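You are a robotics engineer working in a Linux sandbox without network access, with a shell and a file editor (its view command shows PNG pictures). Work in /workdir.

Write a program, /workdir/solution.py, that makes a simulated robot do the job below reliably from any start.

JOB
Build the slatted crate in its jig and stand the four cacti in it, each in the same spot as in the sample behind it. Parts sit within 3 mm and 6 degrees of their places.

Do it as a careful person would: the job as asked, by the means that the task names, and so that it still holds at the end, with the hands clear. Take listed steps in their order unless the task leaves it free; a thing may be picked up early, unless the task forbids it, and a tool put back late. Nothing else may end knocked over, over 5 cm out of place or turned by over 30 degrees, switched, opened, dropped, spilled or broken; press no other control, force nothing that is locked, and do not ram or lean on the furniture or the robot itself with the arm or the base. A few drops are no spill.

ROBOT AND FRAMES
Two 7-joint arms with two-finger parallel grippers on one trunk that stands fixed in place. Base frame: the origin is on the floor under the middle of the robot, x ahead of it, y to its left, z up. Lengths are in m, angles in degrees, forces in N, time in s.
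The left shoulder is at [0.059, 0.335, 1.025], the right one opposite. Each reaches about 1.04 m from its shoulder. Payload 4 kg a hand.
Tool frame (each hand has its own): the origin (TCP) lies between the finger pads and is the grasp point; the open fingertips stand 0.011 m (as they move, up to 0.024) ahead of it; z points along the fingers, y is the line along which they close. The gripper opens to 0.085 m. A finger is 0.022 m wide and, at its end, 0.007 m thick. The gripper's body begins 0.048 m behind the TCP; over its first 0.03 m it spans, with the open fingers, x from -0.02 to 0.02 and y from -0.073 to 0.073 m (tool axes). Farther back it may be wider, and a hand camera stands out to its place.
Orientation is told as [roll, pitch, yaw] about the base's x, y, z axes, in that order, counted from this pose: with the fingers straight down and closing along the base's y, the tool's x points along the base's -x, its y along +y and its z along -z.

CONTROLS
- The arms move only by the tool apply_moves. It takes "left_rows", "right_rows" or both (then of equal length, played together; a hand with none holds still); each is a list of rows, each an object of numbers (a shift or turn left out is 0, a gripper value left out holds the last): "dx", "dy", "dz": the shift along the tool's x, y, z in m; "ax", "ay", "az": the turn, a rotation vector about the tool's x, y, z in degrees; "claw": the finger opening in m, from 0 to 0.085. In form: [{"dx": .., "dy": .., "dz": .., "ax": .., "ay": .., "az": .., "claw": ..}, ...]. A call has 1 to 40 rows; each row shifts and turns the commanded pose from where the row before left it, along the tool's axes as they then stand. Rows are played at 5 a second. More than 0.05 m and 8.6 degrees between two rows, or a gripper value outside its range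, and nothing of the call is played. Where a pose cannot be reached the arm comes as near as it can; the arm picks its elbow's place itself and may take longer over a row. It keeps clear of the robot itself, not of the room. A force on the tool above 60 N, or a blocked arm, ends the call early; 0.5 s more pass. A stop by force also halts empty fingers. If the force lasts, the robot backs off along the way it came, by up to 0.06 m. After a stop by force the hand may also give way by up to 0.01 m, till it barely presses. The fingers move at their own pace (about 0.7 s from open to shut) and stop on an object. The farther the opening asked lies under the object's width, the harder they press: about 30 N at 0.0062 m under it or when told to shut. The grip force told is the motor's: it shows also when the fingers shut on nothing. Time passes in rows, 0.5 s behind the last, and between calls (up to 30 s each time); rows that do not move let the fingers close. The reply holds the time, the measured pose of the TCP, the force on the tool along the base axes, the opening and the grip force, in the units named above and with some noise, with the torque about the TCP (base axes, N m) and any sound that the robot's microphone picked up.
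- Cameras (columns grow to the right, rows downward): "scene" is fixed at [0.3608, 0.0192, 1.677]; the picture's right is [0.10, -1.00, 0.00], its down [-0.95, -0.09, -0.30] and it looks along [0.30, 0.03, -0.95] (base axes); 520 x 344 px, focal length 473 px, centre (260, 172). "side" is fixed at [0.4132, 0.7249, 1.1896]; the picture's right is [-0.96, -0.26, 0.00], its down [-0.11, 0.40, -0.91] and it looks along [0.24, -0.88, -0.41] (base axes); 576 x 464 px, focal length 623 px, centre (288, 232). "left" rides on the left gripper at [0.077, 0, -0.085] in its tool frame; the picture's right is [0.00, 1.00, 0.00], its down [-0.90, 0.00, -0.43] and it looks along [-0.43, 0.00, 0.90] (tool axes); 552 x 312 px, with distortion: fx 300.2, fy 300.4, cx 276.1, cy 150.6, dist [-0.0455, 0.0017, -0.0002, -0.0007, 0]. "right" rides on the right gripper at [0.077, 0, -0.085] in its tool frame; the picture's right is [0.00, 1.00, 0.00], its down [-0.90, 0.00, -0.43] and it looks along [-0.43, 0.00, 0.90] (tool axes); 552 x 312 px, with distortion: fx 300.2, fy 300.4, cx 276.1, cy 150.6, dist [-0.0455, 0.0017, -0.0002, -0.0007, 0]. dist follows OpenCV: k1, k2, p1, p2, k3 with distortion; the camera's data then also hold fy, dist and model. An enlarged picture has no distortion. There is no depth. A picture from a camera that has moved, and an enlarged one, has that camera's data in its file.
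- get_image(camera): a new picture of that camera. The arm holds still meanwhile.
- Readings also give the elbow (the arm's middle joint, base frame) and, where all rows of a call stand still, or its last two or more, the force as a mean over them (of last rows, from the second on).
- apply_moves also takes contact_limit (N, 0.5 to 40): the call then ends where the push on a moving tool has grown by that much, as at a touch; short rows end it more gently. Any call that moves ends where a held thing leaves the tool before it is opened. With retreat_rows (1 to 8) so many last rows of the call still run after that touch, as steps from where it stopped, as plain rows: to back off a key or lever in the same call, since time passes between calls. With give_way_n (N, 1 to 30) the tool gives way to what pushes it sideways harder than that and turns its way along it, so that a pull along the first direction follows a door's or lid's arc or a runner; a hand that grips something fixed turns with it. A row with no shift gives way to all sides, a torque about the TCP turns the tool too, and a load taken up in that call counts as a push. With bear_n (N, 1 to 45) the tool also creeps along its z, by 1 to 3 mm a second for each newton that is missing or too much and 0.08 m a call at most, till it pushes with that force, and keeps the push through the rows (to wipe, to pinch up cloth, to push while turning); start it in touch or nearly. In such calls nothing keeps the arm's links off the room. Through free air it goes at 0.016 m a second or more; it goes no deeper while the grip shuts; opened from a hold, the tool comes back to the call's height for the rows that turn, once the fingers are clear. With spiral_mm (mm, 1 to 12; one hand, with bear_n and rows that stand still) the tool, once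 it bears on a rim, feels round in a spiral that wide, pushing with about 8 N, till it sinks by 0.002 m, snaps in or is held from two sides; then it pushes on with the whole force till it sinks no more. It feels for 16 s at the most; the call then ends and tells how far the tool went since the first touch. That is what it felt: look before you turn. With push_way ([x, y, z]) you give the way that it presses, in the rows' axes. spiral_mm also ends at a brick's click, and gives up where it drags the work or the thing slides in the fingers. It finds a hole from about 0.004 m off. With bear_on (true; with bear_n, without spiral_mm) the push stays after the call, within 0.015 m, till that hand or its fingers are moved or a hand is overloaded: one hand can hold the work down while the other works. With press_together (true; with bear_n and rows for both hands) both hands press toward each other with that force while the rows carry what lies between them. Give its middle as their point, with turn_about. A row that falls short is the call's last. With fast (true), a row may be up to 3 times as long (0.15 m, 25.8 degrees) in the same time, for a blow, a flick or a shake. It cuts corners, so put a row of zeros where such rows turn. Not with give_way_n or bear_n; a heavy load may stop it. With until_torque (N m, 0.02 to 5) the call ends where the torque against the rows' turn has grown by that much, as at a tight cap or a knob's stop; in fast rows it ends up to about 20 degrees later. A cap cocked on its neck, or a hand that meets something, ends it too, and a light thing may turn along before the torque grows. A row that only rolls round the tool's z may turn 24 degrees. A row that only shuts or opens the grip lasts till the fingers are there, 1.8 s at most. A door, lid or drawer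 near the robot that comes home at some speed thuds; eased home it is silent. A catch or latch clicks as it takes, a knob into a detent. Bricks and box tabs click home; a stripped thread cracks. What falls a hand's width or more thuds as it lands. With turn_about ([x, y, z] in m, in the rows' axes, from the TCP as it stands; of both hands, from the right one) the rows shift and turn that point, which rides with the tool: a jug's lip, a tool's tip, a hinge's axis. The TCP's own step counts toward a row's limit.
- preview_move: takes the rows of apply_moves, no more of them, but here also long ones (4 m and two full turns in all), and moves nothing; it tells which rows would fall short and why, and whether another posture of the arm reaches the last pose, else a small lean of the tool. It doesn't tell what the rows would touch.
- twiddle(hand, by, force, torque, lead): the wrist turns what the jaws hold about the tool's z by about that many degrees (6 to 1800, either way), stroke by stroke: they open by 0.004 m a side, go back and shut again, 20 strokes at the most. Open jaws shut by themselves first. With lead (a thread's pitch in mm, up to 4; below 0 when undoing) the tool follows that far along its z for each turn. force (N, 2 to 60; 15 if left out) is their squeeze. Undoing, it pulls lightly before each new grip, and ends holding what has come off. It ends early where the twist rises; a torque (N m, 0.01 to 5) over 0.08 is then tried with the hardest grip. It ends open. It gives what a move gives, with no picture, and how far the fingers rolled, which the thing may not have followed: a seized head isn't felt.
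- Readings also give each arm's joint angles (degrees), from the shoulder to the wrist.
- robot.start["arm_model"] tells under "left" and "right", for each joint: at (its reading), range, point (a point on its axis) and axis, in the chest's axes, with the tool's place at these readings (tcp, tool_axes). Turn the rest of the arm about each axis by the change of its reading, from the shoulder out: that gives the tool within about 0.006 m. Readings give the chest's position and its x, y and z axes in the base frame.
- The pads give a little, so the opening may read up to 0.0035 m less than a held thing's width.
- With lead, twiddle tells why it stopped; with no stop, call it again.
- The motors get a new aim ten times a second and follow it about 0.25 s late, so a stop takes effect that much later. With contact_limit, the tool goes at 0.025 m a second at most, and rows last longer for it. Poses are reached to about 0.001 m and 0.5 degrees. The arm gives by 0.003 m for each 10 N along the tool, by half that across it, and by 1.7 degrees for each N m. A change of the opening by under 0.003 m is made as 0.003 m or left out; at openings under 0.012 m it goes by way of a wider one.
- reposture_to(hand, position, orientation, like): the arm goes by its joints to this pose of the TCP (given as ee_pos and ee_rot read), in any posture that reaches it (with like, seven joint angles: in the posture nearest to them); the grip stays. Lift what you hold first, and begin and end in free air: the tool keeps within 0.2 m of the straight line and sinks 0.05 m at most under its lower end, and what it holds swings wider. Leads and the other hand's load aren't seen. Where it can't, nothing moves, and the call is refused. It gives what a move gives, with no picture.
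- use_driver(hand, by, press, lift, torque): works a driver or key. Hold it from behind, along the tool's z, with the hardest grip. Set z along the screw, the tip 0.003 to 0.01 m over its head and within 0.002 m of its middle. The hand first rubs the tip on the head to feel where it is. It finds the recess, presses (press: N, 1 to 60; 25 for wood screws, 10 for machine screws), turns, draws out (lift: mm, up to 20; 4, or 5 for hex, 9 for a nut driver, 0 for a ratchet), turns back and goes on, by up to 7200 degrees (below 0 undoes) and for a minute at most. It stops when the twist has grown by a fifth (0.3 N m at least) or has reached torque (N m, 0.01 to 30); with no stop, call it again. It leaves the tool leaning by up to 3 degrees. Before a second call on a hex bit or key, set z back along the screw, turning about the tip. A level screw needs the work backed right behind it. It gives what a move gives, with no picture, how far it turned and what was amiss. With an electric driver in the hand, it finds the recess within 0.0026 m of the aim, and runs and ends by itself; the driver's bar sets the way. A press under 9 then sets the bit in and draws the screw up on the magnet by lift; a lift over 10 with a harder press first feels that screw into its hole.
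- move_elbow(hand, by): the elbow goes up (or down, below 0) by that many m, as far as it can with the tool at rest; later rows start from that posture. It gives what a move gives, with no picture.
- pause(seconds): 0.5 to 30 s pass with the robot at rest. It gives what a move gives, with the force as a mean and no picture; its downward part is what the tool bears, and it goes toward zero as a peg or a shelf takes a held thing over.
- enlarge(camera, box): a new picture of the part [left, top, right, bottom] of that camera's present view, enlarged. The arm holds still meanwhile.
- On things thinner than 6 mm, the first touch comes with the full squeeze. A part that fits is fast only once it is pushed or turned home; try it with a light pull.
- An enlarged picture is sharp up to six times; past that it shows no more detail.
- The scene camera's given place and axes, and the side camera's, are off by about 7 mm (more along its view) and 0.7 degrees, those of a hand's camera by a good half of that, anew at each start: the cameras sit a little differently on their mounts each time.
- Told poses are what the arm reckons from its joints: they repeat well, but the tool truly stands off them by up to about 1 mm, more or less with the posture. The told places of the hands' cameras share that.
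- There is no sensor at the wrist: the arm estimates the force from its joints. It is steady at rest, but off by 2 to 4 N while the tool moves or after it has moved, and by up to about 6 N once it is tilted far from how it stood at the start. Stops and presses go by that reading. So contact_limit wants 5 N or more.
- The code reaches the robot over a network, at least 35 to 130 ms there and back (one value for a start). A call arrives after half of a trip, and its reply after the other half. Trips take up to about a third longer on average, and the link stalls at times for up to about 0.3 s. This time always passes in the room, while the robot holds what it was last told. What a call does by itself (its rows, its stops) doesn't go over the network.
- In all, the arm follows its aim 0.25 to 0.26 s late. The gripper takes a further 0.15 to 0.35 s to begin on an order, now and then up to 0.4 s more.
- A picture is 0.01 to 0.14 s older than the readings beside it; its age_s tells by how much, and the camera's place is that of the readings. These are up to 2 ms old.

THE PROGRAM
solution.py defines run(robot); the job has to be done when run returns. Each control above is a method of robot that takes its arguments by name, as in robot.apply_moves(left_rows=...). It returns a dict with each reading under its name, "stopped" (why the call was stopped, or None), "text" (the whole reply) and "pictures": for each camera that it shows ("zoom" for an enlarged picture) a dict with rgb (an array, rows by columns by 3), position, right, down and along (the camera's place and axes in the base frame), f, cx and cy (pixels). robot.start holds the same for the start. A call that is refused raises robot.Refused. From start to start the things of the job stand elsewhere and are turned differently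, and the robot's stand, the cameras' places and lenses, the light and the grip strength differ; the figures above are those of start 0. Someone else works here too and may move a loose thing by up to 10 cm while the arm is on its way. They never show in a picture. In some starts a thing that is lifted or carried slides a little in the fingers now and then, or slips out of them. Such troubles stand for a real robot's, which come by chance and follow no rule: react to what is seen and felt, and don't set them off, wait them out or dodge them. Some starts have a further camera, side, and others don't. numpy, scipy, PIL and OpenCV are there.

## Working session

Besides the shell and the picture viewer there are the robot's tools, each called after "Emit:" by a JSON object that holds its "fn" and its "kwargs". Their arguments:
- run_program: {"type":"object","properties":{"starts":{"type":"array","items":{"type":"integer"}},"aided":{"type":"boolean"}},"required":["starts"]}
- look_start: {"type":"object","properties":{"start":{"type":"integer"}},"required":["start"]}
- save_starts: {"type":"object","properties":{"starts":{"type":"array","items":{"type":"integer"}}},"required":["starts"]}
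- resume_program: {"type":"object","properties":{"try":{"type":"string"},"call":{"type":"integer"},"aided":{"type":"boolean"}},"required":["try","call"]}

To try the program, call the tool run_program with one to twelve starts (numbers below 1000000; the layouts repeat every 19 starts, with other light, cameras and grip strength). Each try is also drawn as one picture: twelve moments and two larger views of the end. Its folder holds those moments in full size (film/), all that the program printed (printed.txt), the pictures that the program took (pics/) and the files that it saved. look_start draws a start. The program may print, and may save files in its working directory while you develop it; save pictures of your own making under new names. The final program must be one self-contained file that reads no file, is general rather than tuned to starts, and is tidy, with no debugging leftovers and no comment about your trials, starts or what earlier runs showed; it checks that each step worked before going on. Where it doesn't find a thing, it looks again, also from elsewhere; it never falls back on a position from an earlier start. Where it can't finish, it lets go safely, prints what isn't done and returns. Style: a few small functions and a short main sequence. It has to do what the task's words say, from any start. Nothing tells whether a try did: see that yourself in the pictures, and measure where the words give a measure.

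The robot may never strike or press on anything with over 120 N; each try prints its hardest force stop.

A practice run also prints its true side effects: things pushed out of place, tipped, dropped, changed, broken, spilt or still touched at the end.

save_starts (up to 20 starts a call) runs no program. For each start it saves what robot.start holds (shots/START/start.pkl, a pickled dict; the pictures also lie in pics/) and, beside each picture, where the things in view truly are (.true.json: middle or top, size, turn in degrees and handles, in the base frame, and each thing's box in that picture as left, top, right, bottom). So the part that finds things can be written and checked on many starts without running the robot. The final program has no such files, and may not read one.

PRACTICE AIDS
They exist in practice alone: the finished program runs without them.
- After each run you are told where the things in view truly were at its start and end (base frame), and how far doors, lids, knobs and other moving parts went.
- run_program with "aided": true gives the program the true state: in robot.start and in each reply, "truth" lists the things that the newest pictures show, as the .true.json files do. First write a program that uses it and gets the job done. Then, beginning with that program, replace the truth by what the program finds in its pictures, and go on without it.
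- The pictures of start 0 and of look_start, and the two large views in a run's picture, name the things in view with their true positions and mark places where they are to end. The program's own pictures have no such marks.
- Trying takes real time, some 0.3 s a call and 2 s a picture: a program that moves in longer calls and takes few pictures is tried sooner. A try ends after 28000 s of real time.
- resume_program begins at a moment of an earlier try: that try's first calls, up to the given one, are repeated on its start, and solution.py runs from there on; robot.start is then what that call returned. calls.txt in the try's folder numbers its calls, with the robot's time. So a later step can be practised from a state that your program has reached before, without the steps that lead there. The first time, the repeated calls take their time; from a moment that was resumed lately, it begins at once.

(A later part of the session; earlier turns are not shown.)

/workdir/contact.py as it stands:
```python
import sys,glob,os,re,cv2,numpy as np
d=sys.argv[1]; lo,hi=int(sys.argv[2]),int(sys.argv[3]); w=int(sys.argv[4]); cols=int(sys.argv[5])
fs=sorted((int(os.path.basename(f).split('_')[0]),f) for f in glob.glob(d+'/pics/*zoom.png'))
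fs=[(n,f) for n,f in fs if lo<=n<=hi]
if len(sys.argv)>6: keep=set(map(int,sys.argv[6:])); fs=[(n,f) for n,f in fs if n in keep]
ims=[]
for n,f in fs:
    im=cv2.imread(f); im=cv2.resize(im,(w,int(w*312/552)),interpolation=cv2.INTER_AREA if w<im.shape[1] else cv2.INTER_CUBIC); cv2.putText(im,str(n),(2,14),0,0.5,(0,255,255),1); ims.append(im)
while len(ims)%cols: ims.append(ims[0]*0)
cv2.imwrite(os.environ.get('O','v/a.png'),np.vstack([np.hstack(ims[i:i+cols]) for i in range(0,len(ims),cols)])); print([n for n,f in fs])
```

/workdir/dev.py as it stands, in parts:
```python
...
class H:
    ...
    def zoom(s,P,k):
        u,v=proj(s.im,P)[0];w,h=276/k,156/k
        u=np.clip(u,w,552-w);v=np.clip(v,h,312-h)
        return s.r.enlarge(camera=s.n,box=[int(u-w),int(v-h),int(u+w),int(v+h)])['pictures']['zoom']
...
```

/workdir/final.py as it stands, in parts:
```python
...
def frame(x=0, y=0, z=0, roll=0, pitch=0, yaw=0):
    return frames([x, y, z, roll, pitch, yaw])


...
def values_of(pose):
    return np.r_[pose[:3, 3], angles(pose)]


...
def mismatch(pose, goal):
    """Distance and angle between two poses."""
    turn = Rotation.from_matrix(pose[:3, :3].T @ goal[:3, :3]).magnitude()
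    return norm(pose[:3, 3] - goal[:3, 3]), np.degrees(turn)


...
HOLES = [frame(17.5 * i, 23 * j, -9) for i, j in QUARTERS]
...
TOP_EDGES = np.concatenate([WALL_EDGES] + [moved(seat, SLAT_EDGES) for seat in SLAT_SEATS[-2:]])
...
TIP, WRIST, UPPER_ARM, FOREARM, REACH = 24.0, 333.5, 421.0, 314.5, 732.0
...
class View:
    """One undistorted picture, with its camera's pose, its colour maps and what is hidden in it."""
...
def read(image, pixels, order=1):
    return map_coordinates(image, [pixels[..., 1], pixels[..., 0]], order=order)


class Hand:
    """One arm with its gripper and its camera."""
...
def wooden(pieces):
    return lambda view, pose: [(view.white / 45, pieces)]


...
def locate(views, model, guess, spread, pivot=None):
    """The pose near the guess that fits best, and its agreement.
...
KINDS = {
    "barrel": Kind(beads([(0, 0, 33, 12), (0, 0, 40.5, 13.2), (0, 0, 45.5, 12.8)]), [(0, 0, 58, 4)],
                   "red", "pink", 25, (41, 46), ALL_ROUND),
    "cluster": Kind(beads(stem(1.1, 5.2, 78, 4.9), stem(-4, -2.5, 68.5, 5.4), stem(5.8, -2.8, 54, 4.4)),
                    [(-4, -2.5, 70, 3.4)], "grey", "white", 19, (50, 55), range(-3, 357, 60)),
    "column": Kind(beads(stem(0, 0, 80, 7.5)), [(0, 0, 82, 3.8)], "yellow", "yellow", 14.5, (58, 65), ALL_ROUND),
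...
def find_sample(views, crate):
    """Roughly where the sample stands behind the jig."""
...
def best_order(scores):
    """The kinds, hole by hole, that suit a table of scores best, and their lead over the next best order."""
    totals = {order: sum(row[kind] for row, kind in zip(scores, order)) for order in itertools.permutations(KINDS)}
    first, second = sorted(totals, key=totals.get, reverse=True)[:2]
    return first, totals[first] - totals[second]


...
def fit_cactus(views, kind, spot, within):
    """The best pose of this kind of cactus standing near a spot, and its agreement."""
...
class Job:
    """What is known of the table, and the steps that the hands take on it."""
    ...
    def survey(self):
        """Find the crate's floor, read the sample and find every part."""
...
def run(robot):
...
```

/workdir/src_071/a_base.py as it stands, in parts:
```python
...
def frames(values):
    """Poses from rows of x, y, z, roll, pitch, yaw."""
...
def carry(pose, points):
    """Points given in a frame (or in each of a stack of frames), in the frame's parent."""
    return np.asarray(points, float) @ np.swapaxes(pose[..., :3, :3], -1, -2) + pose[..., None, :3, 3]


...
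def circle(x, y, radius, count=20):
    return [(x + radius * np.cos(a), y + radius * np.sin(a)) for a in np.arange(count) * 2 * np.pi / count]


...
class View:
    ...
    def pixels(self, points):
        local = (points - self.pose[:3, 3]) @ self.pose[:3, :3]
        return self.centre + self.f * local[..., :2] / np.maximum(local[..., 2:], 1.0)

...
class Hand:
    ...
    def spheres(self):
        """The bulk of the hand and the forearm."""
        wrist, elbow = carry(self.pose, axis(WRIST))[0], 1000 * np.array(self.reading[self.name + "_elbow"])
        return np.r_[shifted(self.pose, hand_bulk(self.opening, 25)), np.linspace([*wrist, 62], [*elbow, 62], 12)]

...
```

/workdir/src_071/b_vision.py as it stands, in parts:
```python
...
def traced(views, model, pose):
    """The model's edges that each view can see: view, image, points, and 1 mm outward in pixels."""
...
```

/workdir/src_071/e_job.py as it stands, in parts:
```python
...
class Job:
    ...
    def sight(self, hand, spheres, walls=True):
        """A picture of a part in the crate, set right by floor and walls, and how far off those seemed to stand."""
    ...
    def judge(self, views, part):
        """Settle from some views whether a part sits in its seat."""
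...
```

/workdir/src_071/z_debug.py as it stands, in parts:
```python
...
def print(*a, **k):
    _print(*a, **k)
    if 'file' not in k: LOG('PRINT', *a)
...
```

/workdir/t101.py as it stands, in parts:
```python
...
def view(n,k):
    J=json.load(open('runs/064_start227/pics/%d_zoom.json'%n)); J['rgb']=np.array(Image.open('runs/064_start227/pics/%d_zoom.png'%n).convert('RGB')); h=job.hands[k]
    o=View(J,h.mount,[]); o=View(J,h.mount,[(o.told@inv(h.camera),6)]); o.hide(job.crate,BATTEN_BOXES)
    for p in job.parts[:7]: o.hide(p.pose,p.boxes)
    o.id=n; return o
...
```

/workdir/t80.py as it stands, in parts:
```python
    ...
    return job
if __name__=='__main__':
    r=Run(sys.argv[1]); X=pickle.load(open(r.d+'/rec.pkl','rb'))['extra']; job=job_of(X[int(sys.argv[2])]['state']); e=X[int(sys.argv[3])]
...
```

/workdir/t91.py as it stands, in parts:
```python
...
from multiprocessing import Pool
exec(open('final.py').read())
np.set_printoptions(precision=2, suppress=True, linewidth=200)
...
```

View /workdir/v/a.png

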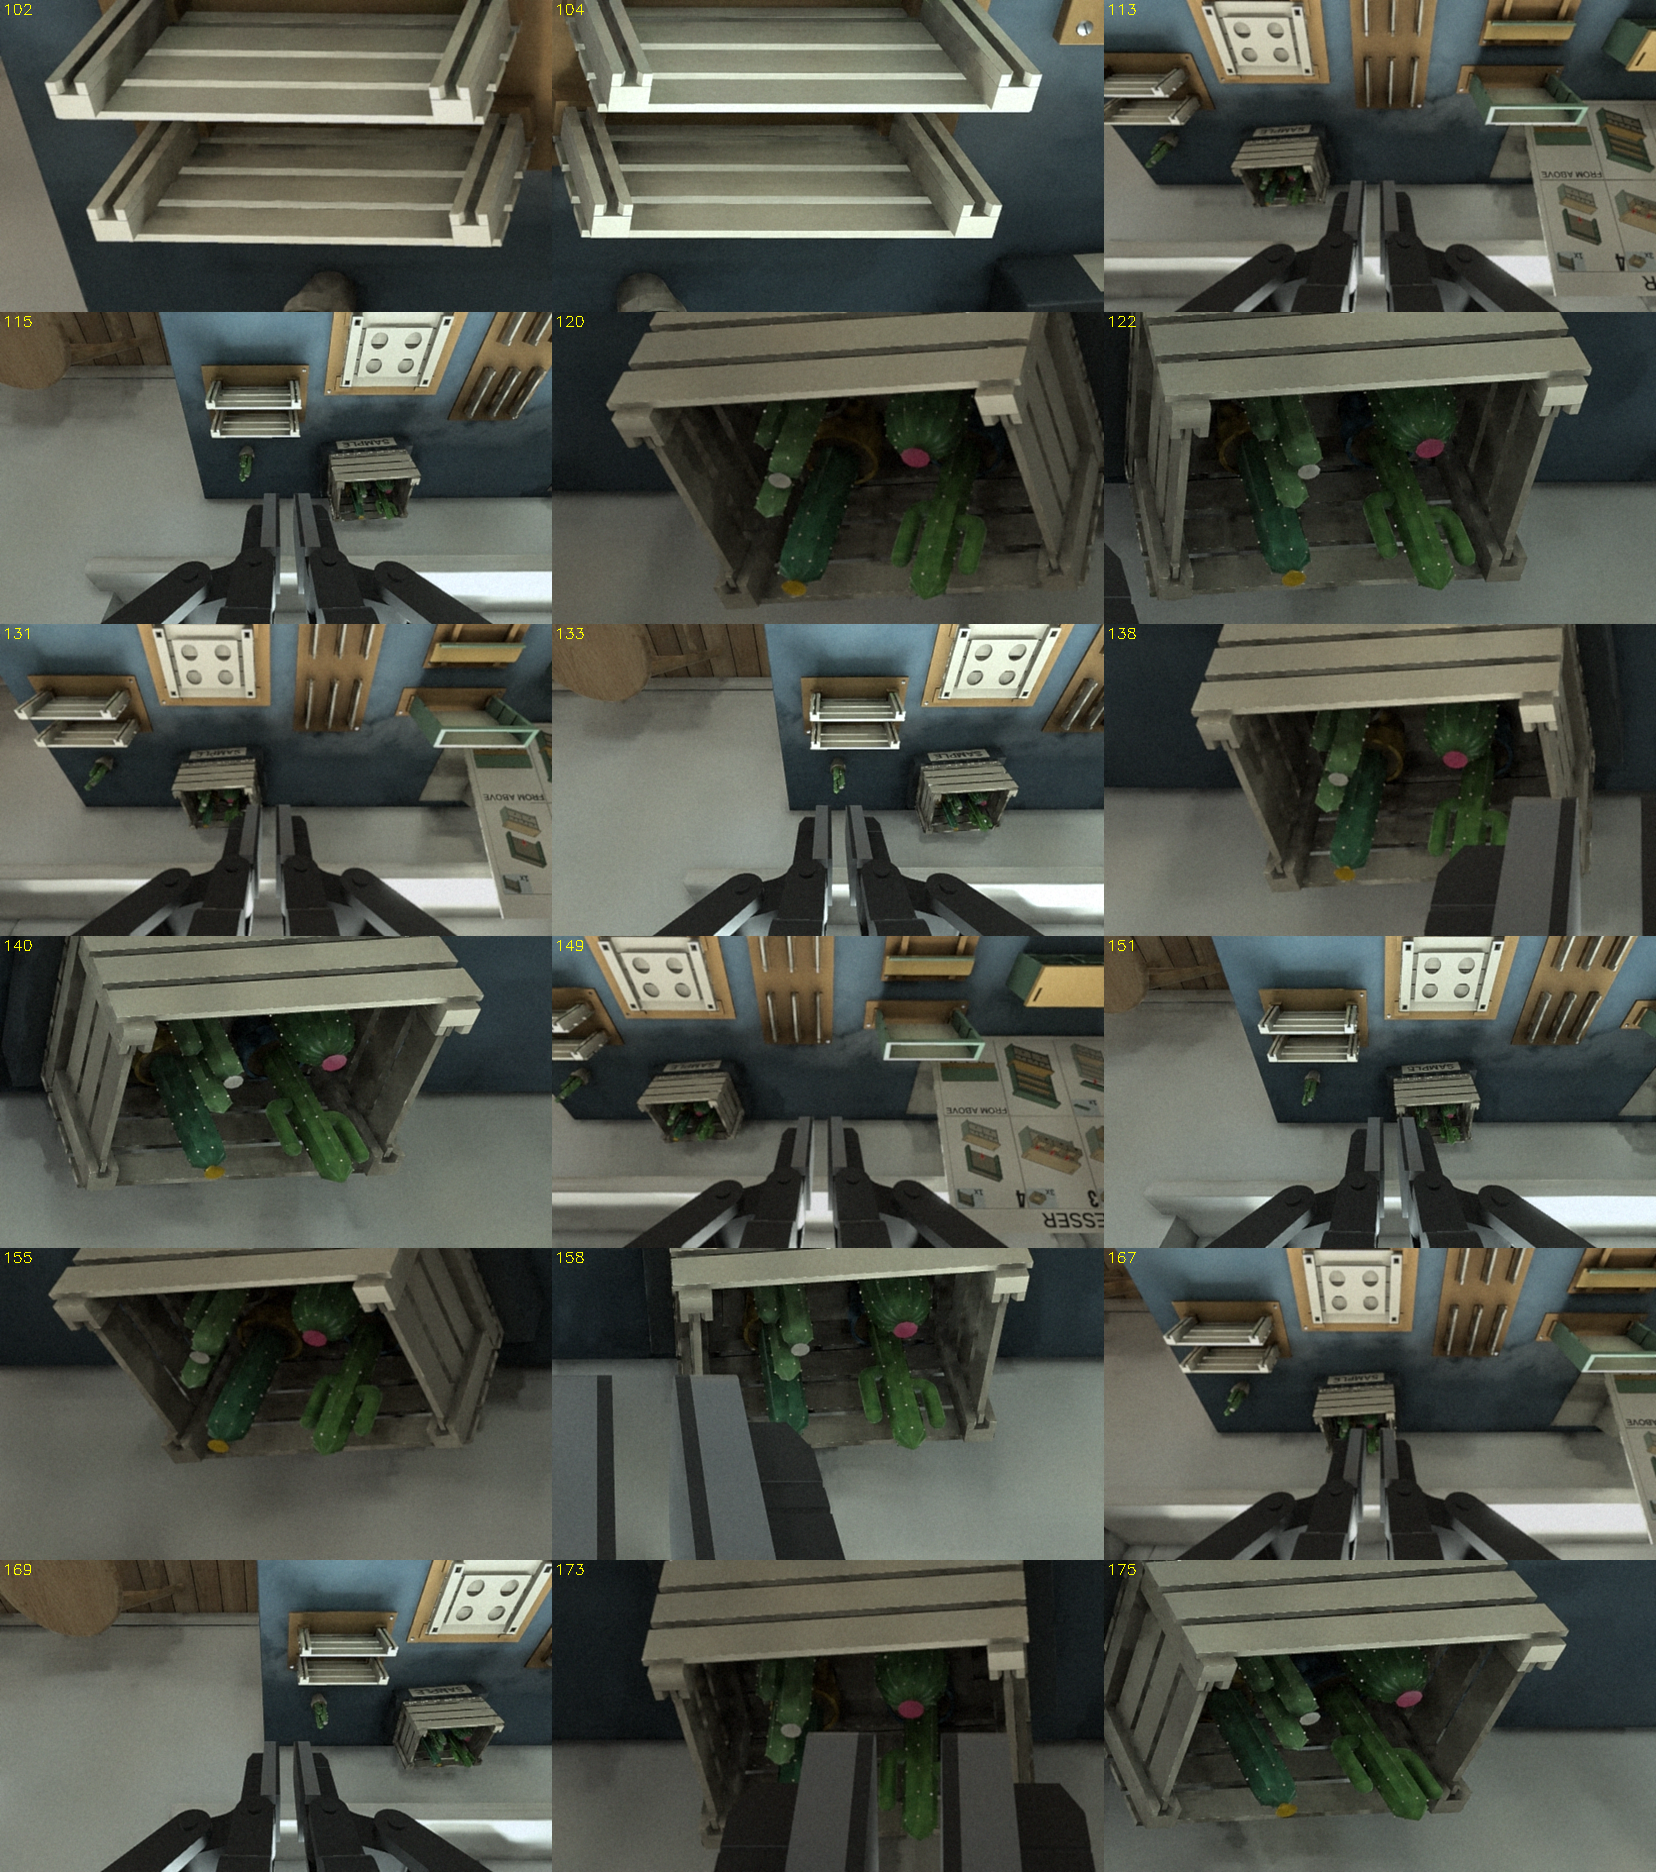

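```bash
cd /workdir && nproc && head -30 runs/071_start239/calls.txt | cut -c1-200; ls runs/071_start239; cat runs/071_start239/pics/120_zoom.json | head -50; sed -n 584,600p src/e_job.py >/dev/null; grep -n "def search" -A32 src/e_job.py; grep -n "def obstacles" -A12 src/e_job.py
```

```text
2
1 1.0 s apply_moves
2 3.6 s apply_moves
3 4.6 s apply_moves
4 6.2 s apply_moves
5 7.2 s apply_moves
6 9.4 s apply_moves
7 10.4 s apply_moves
8 11.5 s apply_moves
9 14.3 s apply_moves
10 15.3 s apply_moves
11 16.4 s pause
12 16.5 s enlarge
13 17.6 s pause
14 17.7 s enlarge
15 18.9 s apply_moves
16 21.1 s apply_moves
17 23.7 s apply_moves
18 24.9 s pause
19 25.0 s enlarge
20 29.7 s apply_moves
21 30.8 s pause
22 30.9 s enlarge
23 37.9 s apply_moves
24 39.0 s pause
25 39.1 s enlarge
26 43.8 s apply_moves
27 44.9 s pause
28 45.0 s enlarge
29 47.3 s apply_moves
30 53.1 s apply_moves
calls.txt
film
film.png
pics
printed.txt
solution.py
{"position": [0.5366, 0.1169, 1.1428], "right": [-0.002, 1.0, 0.0045], "down": [0.748, -0.0015, 0.6638], "along": [0.6638, 0.0046, -0.748], "f": 1434.9, "cx": 801.0, "cy": 19.2, "age_s": 0.028}282:    def search(self, part):
283-        """Look for a lost part; a wooden one that has not fallen anywhere is next looked for in its rack."""
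284-        part.misses += [part.pose] * (part.pose is not None)
285-        if isinstance(part, Cactus):
286-            return self.find_cacti()
287-        self.scan()
288-        if not self.find_fallen(part):
289-            part.pose = part.slot
290-
291-    def obstacles(self, without):
292-        others = [part.spheres() for part in self.parts if part.pose is not None and part not in without]
293-        return np.concatenate([SILL, shifted(self.sample, SAMPLE_BULK)] + others)
294-
295-    def seats(self, part):
296-        return [(self.crate @ part.seat @ frame(yaw=turn), 0.5 * (turn != 0)) for turn in part.turns]
297-
298-    def parking(self, part):
299-        """Goals where a part can stand aside: across the battens, in its rack, or on bare table before the jig."""
300-        if isinstance(part, Side):
301-            return [(self.crate @ frame(x, 0, 68, yaw=angles(part.seat)[2] + turn), abs(x) / 20 + turn / 60)
302-                    for x in (0, -14, 20) for turn in (0, 180)]
303-        if isinstance(part, Slat):
304-            return [(part.slot @ frame(yaw=turn), 0.0) for turn in part.turns]
305-        spots = carry(self.crate, lattice(np.arange(-165, -104, 15), np.arange(-280, 61, 10), [-18]))
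306-        gaps = norm(spots[:, None, :2] - self.obstacles([])[:, :2], axis=2).min(axis=1)
307-        bare = evidence(self.views, BARE_LOOK, spots) > 0.6
308-        scores = np.minimum(gaps, 90) * bare - 0.02 * norm(spots - self.crate[:3, 3], axis=1)
309-        return [(frame(*spots[scores.argmax()], yaw=turn), 0.0) for turn in part.turns if scores.max() > 30]
310-
311-    def in_the_way(self, part):
312-        """The loose cacti that crowd a part, the worst first; a cactus may itself have to be taken anew."""
313-        cacti = [cactus for cactus in self.loose_cacti() if cactus.pose is not None]
314-        plans = (best_plan(self.hands, part, part.grips, goals, self.obstacles([part] + cacti))
291:    def obstacles(self, without):
292-        others = [part.spheres() for part in self.parts if part.pose is not None and part not in without]
293-        return np.concatenate([SILL, shifted(self.sample, SAMPLE_BULK)] + others)
294-
295-    def seats(self, part):
296-        return [(self.crate @ part.seat @ frame(yaw=turn), 0.5 * (turn != 0)) for turn in part.turns]
297-
298-    def parking(self, part):
299-        """Goals where a part can stand aside: across the battens, in its rack, or on bare table before the jig."""
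300-        if isinstance(part, Side):
301-            return [(self.crate @ frame(x, 0, 68, yaw=angles(part.seat)[2] + turn), abs(x) / 20 + turn / 60)
302-                    for x in (0, -14, 20) for turn in (0, 180)]
303-        if isinstance(part, Slat):
```

```bash
cd /workdir && cat > t110.py <<'E'
import sys, json, glob, importlib.util
exec(open('final.py').read())
np.set_printoptions(precision=2, suppress=True, linewidth=200)
def load(run, n, mount=np.eye(4)):
    d = glob.glob('runs/' + run.replace(':', '*_start'))[0]
    j = json.load(open('%s/pics/%03d_zoom.json' % (d, n))); j['rgb'] = cv2.imread('%s/pics/%03d_zoom.png' % (d, n))[..., ::-1]
    return View(j, mount, [])
if __name__ == '__main__':
    crate = frame(678, -40, 748)
    for a, b in ((113, 120), (131, 138), (149, 155), (167, 173)):
        rough = find_sample([load('071:239', a), load('071:239', a + 2)], crate)
        views = [load('071:239', b), load('071:239', b + 2 + (b == 155))]
        print(values_of(rough))
        for v in views:
            p, s = locate([v], wooden(TOP_EDGES), rough, (14, 14, 3, 0, 0, 8)); print('   ', values_of(p), '%.2f' % s, np.percentile(v.white, [50, 90, 99]))
            fits = [{name: fit_cactus([v], kind, (p @ hole)[:3, 3], 3)[1] for name, kind in KINDS.items()} for hole in HOLES]
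            print('   ', best_order(fits))
E
python3 t110.py; awk '{print $1,$2,$4}' runs/070_start233/calls.txt | sed -n '300,460p' | tr '\n' ';' | cut -c1-3500; ls runs/070_start233/pics/*zoom.png | sed 's/.*\///;s/_zoom.png//' | sort -n | head -150 | tr '\n' ' '
```

```text
[883. -42. 770.   0.   0.   6.]
    [900.94 -46.13 764.11   0.     0.     4.8 ] 0.42 [ 48.  92. 125.]
    (('saguaro', 'column', 'barrel', 'cluster'), np.float64(0.39346124863024423))
    [897.91 -34.76 771.77   0.    -0.     5.16] 0.50 [ 51. 109. 144.]
    (('saguaro', 'column', 'barrel', 'cluster'), np.float64(0.30533746839958886))
[886. -45. 770.   0.   0.  12.]
    [896.73 -43.9  768.59   0.     0.     4.79] 0.31 [ 54. 111. 136.]
    (('saguaro', 'column', 'barrel', 'cluster'), np.float64(0.17210591794023355))
    [897.81 -34.84 771.96   0.    -0.     5.25] 0.52 [ 77. 120. 153.]
    (('saguaro', 'column', 'barrel', 'cluster'), np.float64(0.35393418114957464))
[883. -39. 770.   0.   0.   6.]
    [900.64 -45.78 764.52   0.     0.     4.82] 0.47 [ 66.  96. 111.]
    (('saguaro', 'column', 'barrel', 'cluster'), np.float64(0.30658758191149715))
    [898.05 -35.07 771.74   0.    -0.     5.14] 0.51 [ 81. 129. 147.]
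    (('saguaro', 'column', 'barrel', 'cluster'), np.float64(0.08082041388354866))
[880. -45. 770.   0.   0.  12.]
    [891.93 -43.36 773.07   0.     0.     4.76] 0.23 [ 36.  86. 109.]
    (('saguaro', 'column', 'barrel', 'cluster'), np.float64(0.032965305107050646))
    [876.32 -36.83 771.61  -0.    -0.     6.04] 0.32 [ 68. 113. 140.]
    (('barrel', 'saguaro', 'cluster', 'column'), np.float64(0.012990270326726283))
300 419.4 apply_moves;301 420.5 pause;302 420.6 enlarge;303 421.7 pause;304 421.8 enlarge;305 425.1 apply_moves;306 427.7 apply_moves;307 428.6 apply_moves;308 437.2 apply_moves;309 438.1 apply_moves;310 439.6 apply_moves;311 440.7 pause;312 440.8 enlarge;313 441.8 apply_moves;314 445.2 apply_moves;315 447.0 apply_moves;316 448.6 apply_moves;317 451.2 apply_moves;318 453.1 apply_moves;319 454.9 apply_moves;320 456.9 apply_moves;321 461.4 apply_moves;322 462.4 apply_moves;323 463.6 apply_moves;324 465.8 apply_moves;325 467.3 apply_moves;326 475.9 apply_moves;327 477.1 apply_moves;328 478.0 apply_moves;329 479.0 apply_moves;330 481.8 apply_moves;331 482.7 apply_moves;332 483.8 pause;333 483.9 enlarge;334 485.0 pause;335 485.0 enlarge;336 486.1 pause;337 486.2 enlarge;338 487.3 pause;339 487.3 enlarge;340 488.5 apply_moves;341 491.3 apply_moves;342 492.3 apply_moves;343 498.0 apply_moves;344 500.4 apply_moves;345 501.5 pause;346 501.5 enlarge;347 502.6 apply_moves;348 504.9 apply_moves;349 506.3 apply_moves;350 508.1 apply_moves;351 509.8 apply_moves;352 512.0 apply_moves;353 514.4 apply_moves;354 515.9 apply_moves;355 517.0 apply_moves;356 525.3 apply_moves;357 526.3 apply_moves;358 527.4 pause;359 527.4 enlarge;360 528.5 pause;361 528.6 enlarge;362 529.9 apply_moves;363 531.6 apply_moves;364 532.6 apply_moves;365 534.0 apply_moves;366 535.1 pause;367 535.2 enlarge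;368 536.3 pause;369 536.4 enlarge;370 540.6 apply_moves;371 542.7 apply_moves;372 544.0 apply_moves;373 546.6 apply_moves;374 547.7 pause;375 547.7 enlarge;376 548.8 pause;377 548.9 enlarge;378 551.1 apply_moves;379 556.9 apply_moves;380 557.8 apply_moves;381 558.8 apply_moves;382 567.4 apply_moves;383 568.4 apply_moves;384 569.3 apply_moves;385 570.4 pause;386 570.5 enlarge;387 571.5 pause;388 571.6 enlarge;389 572.7 pause;390 572.8 enlarge;391 573.8 pause;392 573.9 enlarge;393 575.1 apply_moves;394 577.9 apply_moves;395 578.9 apply_moves;396 584.6 apply_moves;397 586.8 apply_moves;398 587.9 pause;399 588.0 enlarge;400 590.2 apply_moves;401 596.3 apply_moves;402 597.3 apply_moves;403 598.3 apply_moves;404 601.0 apply_moves;405 602.0 apply_moves;406 603.1 pause;407 603.1 enlarge;408 604.2 pause;409 604.3 enlarge;410 605.3 apply_moves;411 606.9 apply_moves;412 607.8 apply_moves;413 608.8 apply_moves;414 610.4 apply_moves;415 611.3 apply_moves;416 612.4 pause;417 612.4 enlarge;418 613.5 pause;419 613.6 enlarge;420 615.9 apply_moves;421 617.7 apply_moves;422 618.6 apply_moves;423 619.6 apply_moves;424 621.4 apply_moves;425 622.3 apply_moves;426 623.4 pause;427 623.5 enlarge;428 624.6 pause;429 624.7 enlarge;430 625.7 apply_moves;431 628.8 apply_moves;432 629.8 apply_moves;433 637.0 apply_moves;434 638.4 apply_moves;435 639.5 pause;436 639.5 enlarge;437 645.2 apply_moves;438 652.4 apply_moves;439 653.4 apply_moves;440 654.3 apply_moves;441 657.6 apply_moves;442 658.6 apply_moves;443 659.7 pause;444 659.7 enlarge;445 660.8 pause;446 660.9 enlarge;447 661.9 apply_moves;448 665.0 apply_moves;449 666.0 apply_moves;450 673.2 apply_moves;451 674.8 apply_moves;452 675.8 pause;453 675.9 enlarge;454 681.5 apply_moves;455 688.6 apply_moves;456 689.6 apply_moves;457 690.6 apply_moves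;458 694.0 apply_moves;459 694.9 apply_moves;460 696.0 pause;
014 017 023 027 031 035 043 047 051 055 069 071 081 083 092 094 104 106 115 117 126 128 133 135 144 146 155 157 166 168 177 179 188 190 199 201 210 212 221 223 231 246 248 258 261 270 272 279 293 296 307 309 317 332 334 342 345 353 376 378 380 382 390 403 406 412 414 420 422 432 434 436 438 446 454 456 464 466 475 477 484 493 495 502 511 513 520 529 531 538 547 549 551 553 560 565 568 572 580 582 590 592 600 602 610 618 620 628 636 638 645 654 656 663 671 673 681 689 691 693 695 702 710 712 721 723 731 733 740 748 750 758 766 768 775 783 786 793 801 803 810 819 821 823 825 833 835 843 845 853 
```

```bash
cd /workdir && python3 contact.py runs/070_start233 376 565 400 5
```

```text
[376, 378, 380, 382, 390, 403, 406, 412, 414, 420, 422, 432, 434, 436, 438, 446, 454, 456, 464, 466, 475, 477, 484, 493, 495, 502, 511, 513, 520, 529, 531, 538, 547, 549, 551, 553, 560, 565]
```

View /workdir/v/a.png

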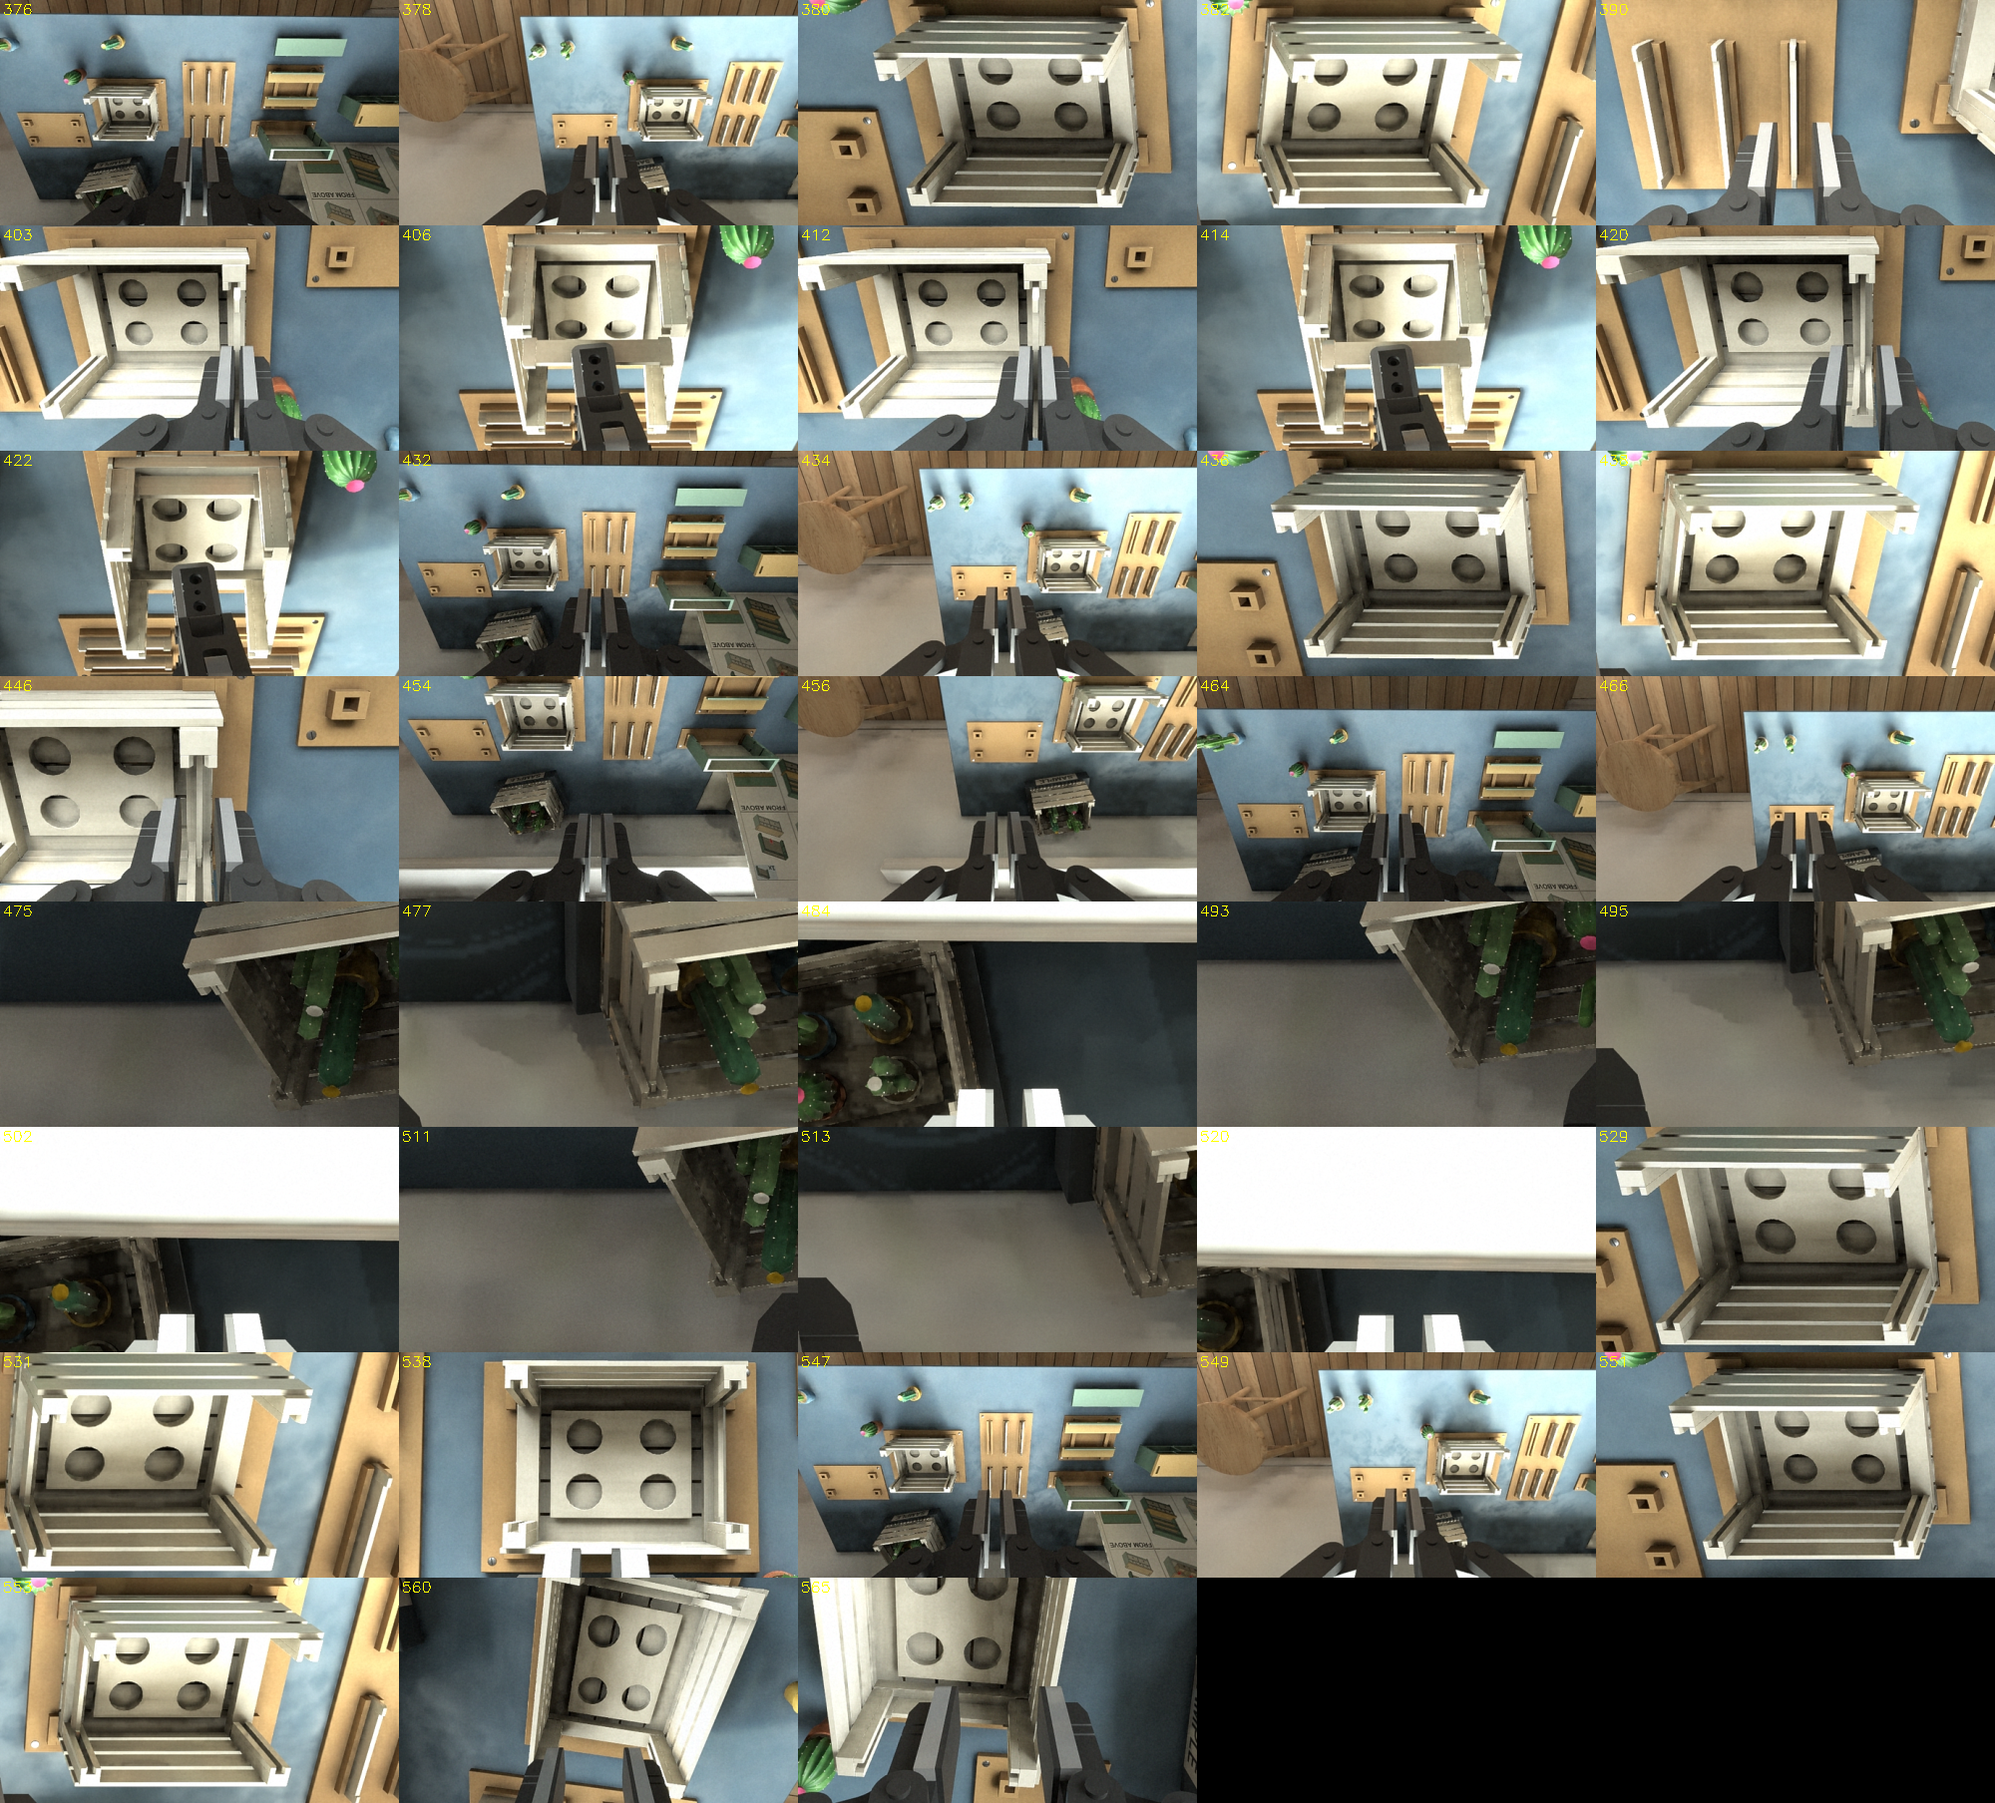

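Emit:
{"fn": "save_starts", "kwargs": {"starts": [233,239]}}

```text
shots/233: start.pkl, pics/000_scene.true.json, pics/000_right.true.json, pics/000_left.true.json, pics/000_side.true.json
shots/239: start.pkl, pics/000_scene.true.json, pics/000_right.true.json, pics/000_left.true.json, pics/000_side.true.json
```

```bash
cd /workdir && cat > replay.py <<'E'
# offline: feed a try's saved pictures to the program; moves are taken as perfect
import sys, json, glob, pickle, os
exec(open(os.environ.get('SRC', 'final.py')).read())
np.set_printoptions(precision=2, suppress=True, linewidth=200)
class Done(Exception): pass
class Fake:
    Refused = Done
    def __init__(s, run):
        s.dir = glob.glob('runs/' + run.replace(':', '*_start'))[0]
        s.start = pickle.load(open('shots/%s/start.pkl' % run.split(':')[1], 'rb'))
        s.ids = sorted(int(os.path.basename(f).split('_')[0]) for f in glob.glob(s.dir + '/pics/*zoom.png')); s.at = 0
    def pic(s, n):
        j = json.load(open('%s/pics/%03d_zoom.json' % (s.dir, n))); j['rgb'] = cv2.imread('%s/pics/%03d_zoom.png' % (s.dir, n))[..., ::-1]; return j
def told(j):
    t = np.eye(4); t[:3, :3] = Rotation.from_matrix(np.column_stack([j[k] for k in ('right', 'down', 'along')])).as_matrix(); t[:3, 3] = 1000 * np.array(j['position']); return t
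def _pose(s): return s._pose if hasattr(s, '_pose') else frame(*1000 * np.array(s.reading[s.name + '_ee_pos']), *s.reading[s.name + '_ee_rot']) @ frame(z=-TIP)
Hand.pose = property(_pose); Hand.opening = property(lambda s: getattr(s, '_open', 6.2))
def _move(s, goal, step=30, opening=None, **k): s._pose = s.aim = goal; return True
Hand.move = _move
def _rest(s): s._pose = s.aim = frame(450, 360 * s.side, 1020, yaw=20 * s.side)
Hand.rest = _rest
def _look(s, points=None, margin=12):
    r = s.robot
    if r.at >= len(r.ids): raise Done()
    n = r.ids[r.at]; r.at += 1; j = r.pic(n); p = told(j) @ inv(s.camera)
    if mismatch(p, s.pose)[0] > 12 and getattr(r, 'strict', True): print('  (picture', n, s.name, 'is off by', '%.0f' % mismatch(p, s.pose)[0], ')')
    s._pose = p; v = View(j, s.mount, [(h.pose, h.opening) for h in (s, s.other)]); v.id = n; return v
Hand.look = _look
def seek(job, *ids): job.hands[0].robot.ids = list(ids); job.hands[0].robot.at = 0; job.hands[0].robot.strict = False
def place(hand, n): hand._pose = told(hand.robot.pic(n)) @ inv(hand.camera)
_loc = locate; VERB = [False]
def locate(views, model, guess, spread, pivot=None):
    p, s = _loc(views, model, guess, spread, pivot); who = sys._getframe(1).f_code.co_name
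    if VERB[0] and who in VERB[0]: print('   ', who, [getattr(v, 'id', 0) for v in views], values_of(p), '%.2f' % s)
    return p, s
E
cat > t111.py <<'E'
exec(open('replay.py').read())
job = Job(Fake('071:239')); VERB[0] = ('read_sample', 'find_rack')
_b = best_order
def best_order(s): r = _b(s); print('order', r); [print('     ', {k: round(float(v), 2) for k, v in row.items()}) for row in s]; return r
try: job.survey()
except (Stuck, Done) as e: print('stuck', e)
print(values_of(job.crate), [values_of(h.mount) for h in job.hands])
pickle.dump((job.crate, [h.mount for h in job.hands]), open('cal239.pkl', 'wb'))
E
python3 t111.py
```

```text
    find_rack [79, 81] [684.67 144.49 730.    -0.    -0.    -0.17] 0.92
    find_rack [102, 104] [ 753.26 -235.52  730.     -0.     -0.     -0.04] 0.57
    read_sample [120, 122] [895.87 -41.78 770.    -0.     0.     4.78] 0.36
order (('saguaro', 'column', 'barrel', 'cluster'), np.float64(0.3404106721221891))
      {'barrel': 0.18, 'cluster': 0.33, 'column': 0.23, 'saguaro': 0.61}
      {'barrel': 0.22, 'cluster': 0.38, 'column': 0.58, 'saguaro': 0.36}
      {'barrel': 0.28, 'cluster': 0.22, 'column': 0.03, 'saguaro': 0.04}
      {'barrel': 0.17, 'cluster': 0.45, 'column': 0.19, 'saguaro': 0.25}
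  (picture 131 left is off by 21 )
  (picture 133 right is off by 21 )
  (picture 138 left is off by 111 )
  (picture 140 right is off by 112 )
  (picture 149 left is off by 278 )
  (picture 151 right is off by 285 )
  (picture 167 left is off by 140 )
  (picture 169 right is off by 141 )
  (picture 173 left is off by 435 )
  (picture 175 right is off by 427 )
stuck 
[678.44 -40.23 747.84   0.    -0.01  -0.03] [array([ 2.2 , -2.46, -8.49, -0.52,  0.36, -0.17]), array([-3.92,  2.16, -0.12,  0.69, -0.29,  0.18])]
```

```bash
cd /workdir && cat > t112.py <<'E'
exec(open('replay.py').read())
job = Job(Fake('070:233')); VERB[0] = ('read_sample', 'find_rack')
try: job.survey()
except (Stuck, Done) as e: print('stuck', e)
print(values_of(job.crate), [values_of(h.mount) for h in job.hands])
pickle.dump((job.crate, job.sample, [h.mount for h in job.hands], [(p.name, p.pose, p.seat) for p in job.parts]), open('cal233.pkl', 'wb'))
E
python3 t112.py
cat > t113.py <<'E'
exec(open('replay.py').read())
job = Job(Fake('070:233')); job.crate, job.sample, mounts, parts = pickle.load(open('cal233.pkl', 'rb'))
for h, m in zip(job.hands, mounts): h.mount = m
job.parts = [(Side if n == 'side' else Slat)(n, p, s) for n, p, s in parts[:8]]
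for s in job.sides: s.pose = job.crate @ s.seat; s.done = True
part = job.parts[2]; L, R = job.hands
for n in (420, 422, 436, 438, 446):
    t = told(L.robot.pic(n)); print(n, values_of(t @ inv(L.camera)))
VERB[0] = ('judge', 'sight')
def show(views, name):
    ims = []
    for v in views:
        im = cv2.resize(v.rgb[..., ::-1].astype('u1'), None, fx=2, fy=2, interpolation=cv2.INTER_CUBIC)
        for pose, col in ((job.crate @ part.seat, (0, 255, 0)), (part.pose, (0, 0, 255))):
            for tr in traced([v], part.model, pose):
                for p in v.pixels(carry(pose, tr[2])): cv2.circle(im, tuple(int(round(x)) for x in 2 * p + .5), 1, col, -1)
        ims.append(im)
    cv2.imwrite(name, np.vstack(ims))
for ids, hs, op in (((420, 422), (L, R), 13), ((436, 438), (L, R), 6)):
    for k in range(3):
        part.pose = job.crate @ part.seat; part.done = False
        for h, n in zip(hs, ids): place(h, n)
        hs[0]._open = op; seek(job, *ids)
        views = [job.sight(h, part.spheres(), walls=False)[0] for h in hs]
        try: job.judge(views, part)
        except Lost as e: print(e)
        print(ids, part.done, values_of(inv(job.crate @ part.seat) @ part.pose))
    show(views, 'v/j%d.png' % ids[0])
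E
python3 t113.py
```

```text
    find_rack [81, 83] [682.77 242.27 730.    -0.     0.    -0.63] 0.83
    find_rack [104, 106] [ 751.46 -136.76  730.     -0.     -0.     -0.13] 0.78
    read_sample [126, 128] [904.11   7.62 769.25  -0.     0.    16.55] 0.20
    read_sample [144, 146] [901.75   5.58 769.91  -0.     0.    11.67] 0.46
[678.07  59.09 747.89   0.    -0.01  -0.33] [array([ 1.56, -4.43,  4.47, -0.53,  0.14,  0.3 ]), array([-2.59, -2.36,  2.45,  0.07, -0.15,  0.4 ])]
420 [681.     0.71 821.79   0.07   6.66 179.65]
422 [ 678.07 -163.7   973.01   -0.05  -31.77   89.8 ]
436 [ 553.37  218.73 1076.49   -0.36    0.76    0.19]
438 [ 554.13 -100.05 1076.05    0.05    1.09   -0.07]
446 [683.81   1.2  786.81   0.04   5.67 179.71]
    sight [420] [679.06  58.15 747.88  -0.    -0.01  -0.55] 0.95
    sight [422] [679.59  58.24 747.89  -0.    -0.01  -0.39] 0.96
    judge [420, 422] [678.55   1.03 756.73   0.02   0.32  -0.42] 0.63
(420, 422) True [ 0.82 -0.05 -0.65  0.01  0.33 -0.09]
    sight [420] [679.06  58.15 747.88  -0.    -0.01  -0.55] 0.95
    sight [422] [679.59  58.24 747.89  -0.    -0.01  -0.39] 0.96
    judge [420, 422] [678.55   1.03 756.73   0.02   0.32  -0.42] 0.63
(420, 422) True [ 0.82 -0.05 -0.65  0.01  0.33 -0.09]
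    sight [420] [679.06  58.15 747.88  -0.    -0.01  -0.55] 0.95
    sight [422] [679.59  58.24 747.89  -0.    -0.01  -0.39] 0.96
    judge [420, 422] [678.55   1.03 756.73   0.02   0.32  -0.42] 0.63
(420, 422) True [ 0.82 -0.05 -0.65  0.01  0.33 -0.09]
    sight [436] [678.34  57.23 747.89   0.    -0.01  -0.49] 0.94
    sight [438] [680.32  58.14 747.89   0.    -0.01  -0.34] 0.98
    judge [436, 438] [678.4    0.73 757.14   0.01  -0.52  -0.57] 0.62
(436, 438) True [ 0.67 -0.36 -0.25  0.01 -0.51 -0.24]
    sight [436] [678.34  57.23 747.89   0.    -0.01  -0.49] 0.94
    sight [438] [680.32  58.14 747.89   0.    -0.01  -0.34] 0.98
    judge [436, 438] [680.02   0.79 757.29   0.     0.29  -0.86] 0.70
(436, 438) True [ 2.29 -0.29 -0.1   0.    0.3  -0.53]
    sight [436] [678.34  57.23 747.89   0.    -0.01  -0.49] 0.94
    sight [438] [680.32  58.14 747.89   0.    -0.01  -0.34] 0.98
    judge [436, 438] [678.4    0.73 757.14   0.01  -0.52  -0.57] 0.62
(436, 438) True [ 0.67 -0.36 -0.25  0.01 -0.51 -0.24]
```

```bash
cd /workdir && cat > t114.py <<'E'
exec(open('t113.py').read().split('for ids, hs, op')[0])
VERB[0] = False
rng = np.random.default_rng(1); crate0 = job.crate
for k in range(24):
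    ids, hs = (420, 422), (L, R)
    job.crate = crate0 @ frames(rng.normal(0, 1, 6) * [.4, .4, .15, 0, 0, .1])
    for h, m in zip(job.hands, mounts): h.mount = m @ frames(rng.normal(0, 1, 6) * [.2, .2, .5, .05, .05, .05])
    for s in job.sides: s.pose = job.crate @ s.seat
    part.pose = job.crate @ part.seat @ frame(yaw=180 * (k % 2)); part.done = False
    for h, n in zip(hs, ids): place(h, n)
    L._open = 13; seek(job, *ids)
    views = [job.sight(h, part.spheres(), walls=False)[0] for h in hs]
    sc = []
    _l = locate
    def locate(*a, **k): r = _loc(*a, **k); sc.append(r[1]); return r
    try: job.judge(views, part)
    except Lost as e: print(e)
    locate = _l
    print(ids, part.done, values_of(inv(job.crate @ part.seat) @ part.pose), '%.2f' % sc[0])
    if not part.done: show(views, 'v/jf.png')
E
python3 t114.py
```

```text
420 [681.     0.71 821.79   0.07   6.66 179.65]
422 [ 678.07 -163.7   973.01   -0.05  -31.77   89.8 ]
436 [ 553.37  218.73 1076.49   -0.36    0.76    0.19]
438 [ 554.13 -100.05 1076.05    0.05    1.09   -0.07]
446 [683.81   1.2  786.81   0.04   5.67 179.71]
(420, 422) True [ 0.8   0.02 -0.67  0.01  0.34 -0.09] 0.62
(420, 422) True [  0.66  -0.04  -0.49  -0.01  -0.41 179.91] 0.62
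(420, 422) True [ 0.91 -0.03 -0.74  0.02  0.35 -0.08] 0.63
(420, 422) True [  2.83  -0.17  -0.61  -0.01  -0.21 179.89] 0.64
(420, 422) True [ 0.88  0.02 -0.74  0.01  0.35 -0.1 ] 0.62
(420, 422) True [  0.71  -0.27  -0.4   -0.01  -0.27 179.93] 0.63
(420, 422) True [ 0.29 -0.21 -0.51  0.02  0.3  -0.11] 0.63
(420, 422) False [  3.05  -0.15  -0.5   -0.01  -0.41 179.91] 0.62
(420, 422) True [ 1.05 -0.21 -0.58  0.02  0.31 -0.09] 0.63
(420, 422) True [  1.06  -0.01  -0.82  -0.02  -0.32 179.89] 0.63
(420, 422) True [ 2.81 -0.31 -0.57  0.01  0.26 -0.1 ] 0.66
(420, 422) False [  2.98  -0.15  -0.62  -0.01  -0.35 179.88] 0.62
(420, 422) False [ 2.99 -0.21 -0.5   0.01  0.31 -0.1 ] 0.62
(420, 422) True [  2.81  -0.05  -0.7   -0.01  -0.2  179.91] 0.64
(420, 422) False [ 3.06 -0.2  -0.53  0.01  0.37 -0.1 ] 0.62
(420, 422) True [  0.99  -0.38  -0.39  -0.02  -0.28 179.93] 0.64
(420, 422) True [ 2.76 -0.14 -0.69  0.01  0.21 -0.11] 0.65
(420, 422) True [  2.91  -0.12  -0.7   -0.01  -0.33 179.88] 0.61
(420, 422) True [ 1.06 -0.02 -0.76  0.02  0.31 -0.1 ] 0.63
(420, 422) False [  2.96  -0.05  -0.76  -0.01  -0.41 179.94] 0.62
(420, 422) False [ 2.84  0.08 -0.98  0.01  0.41 -0.09] 0.61
(420, 422) True [  0.83  -0.02  -0.71  -0.02  -0.32 179.9 ] 0.63
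(420, 422) True [ 2.8  -0.3  -0.46  0.01  0.19 -0.09] 0.65
(420, 422) True [  0.8   -0.03  -0.62  -0.01  -0.35 179.91] 0.62
```

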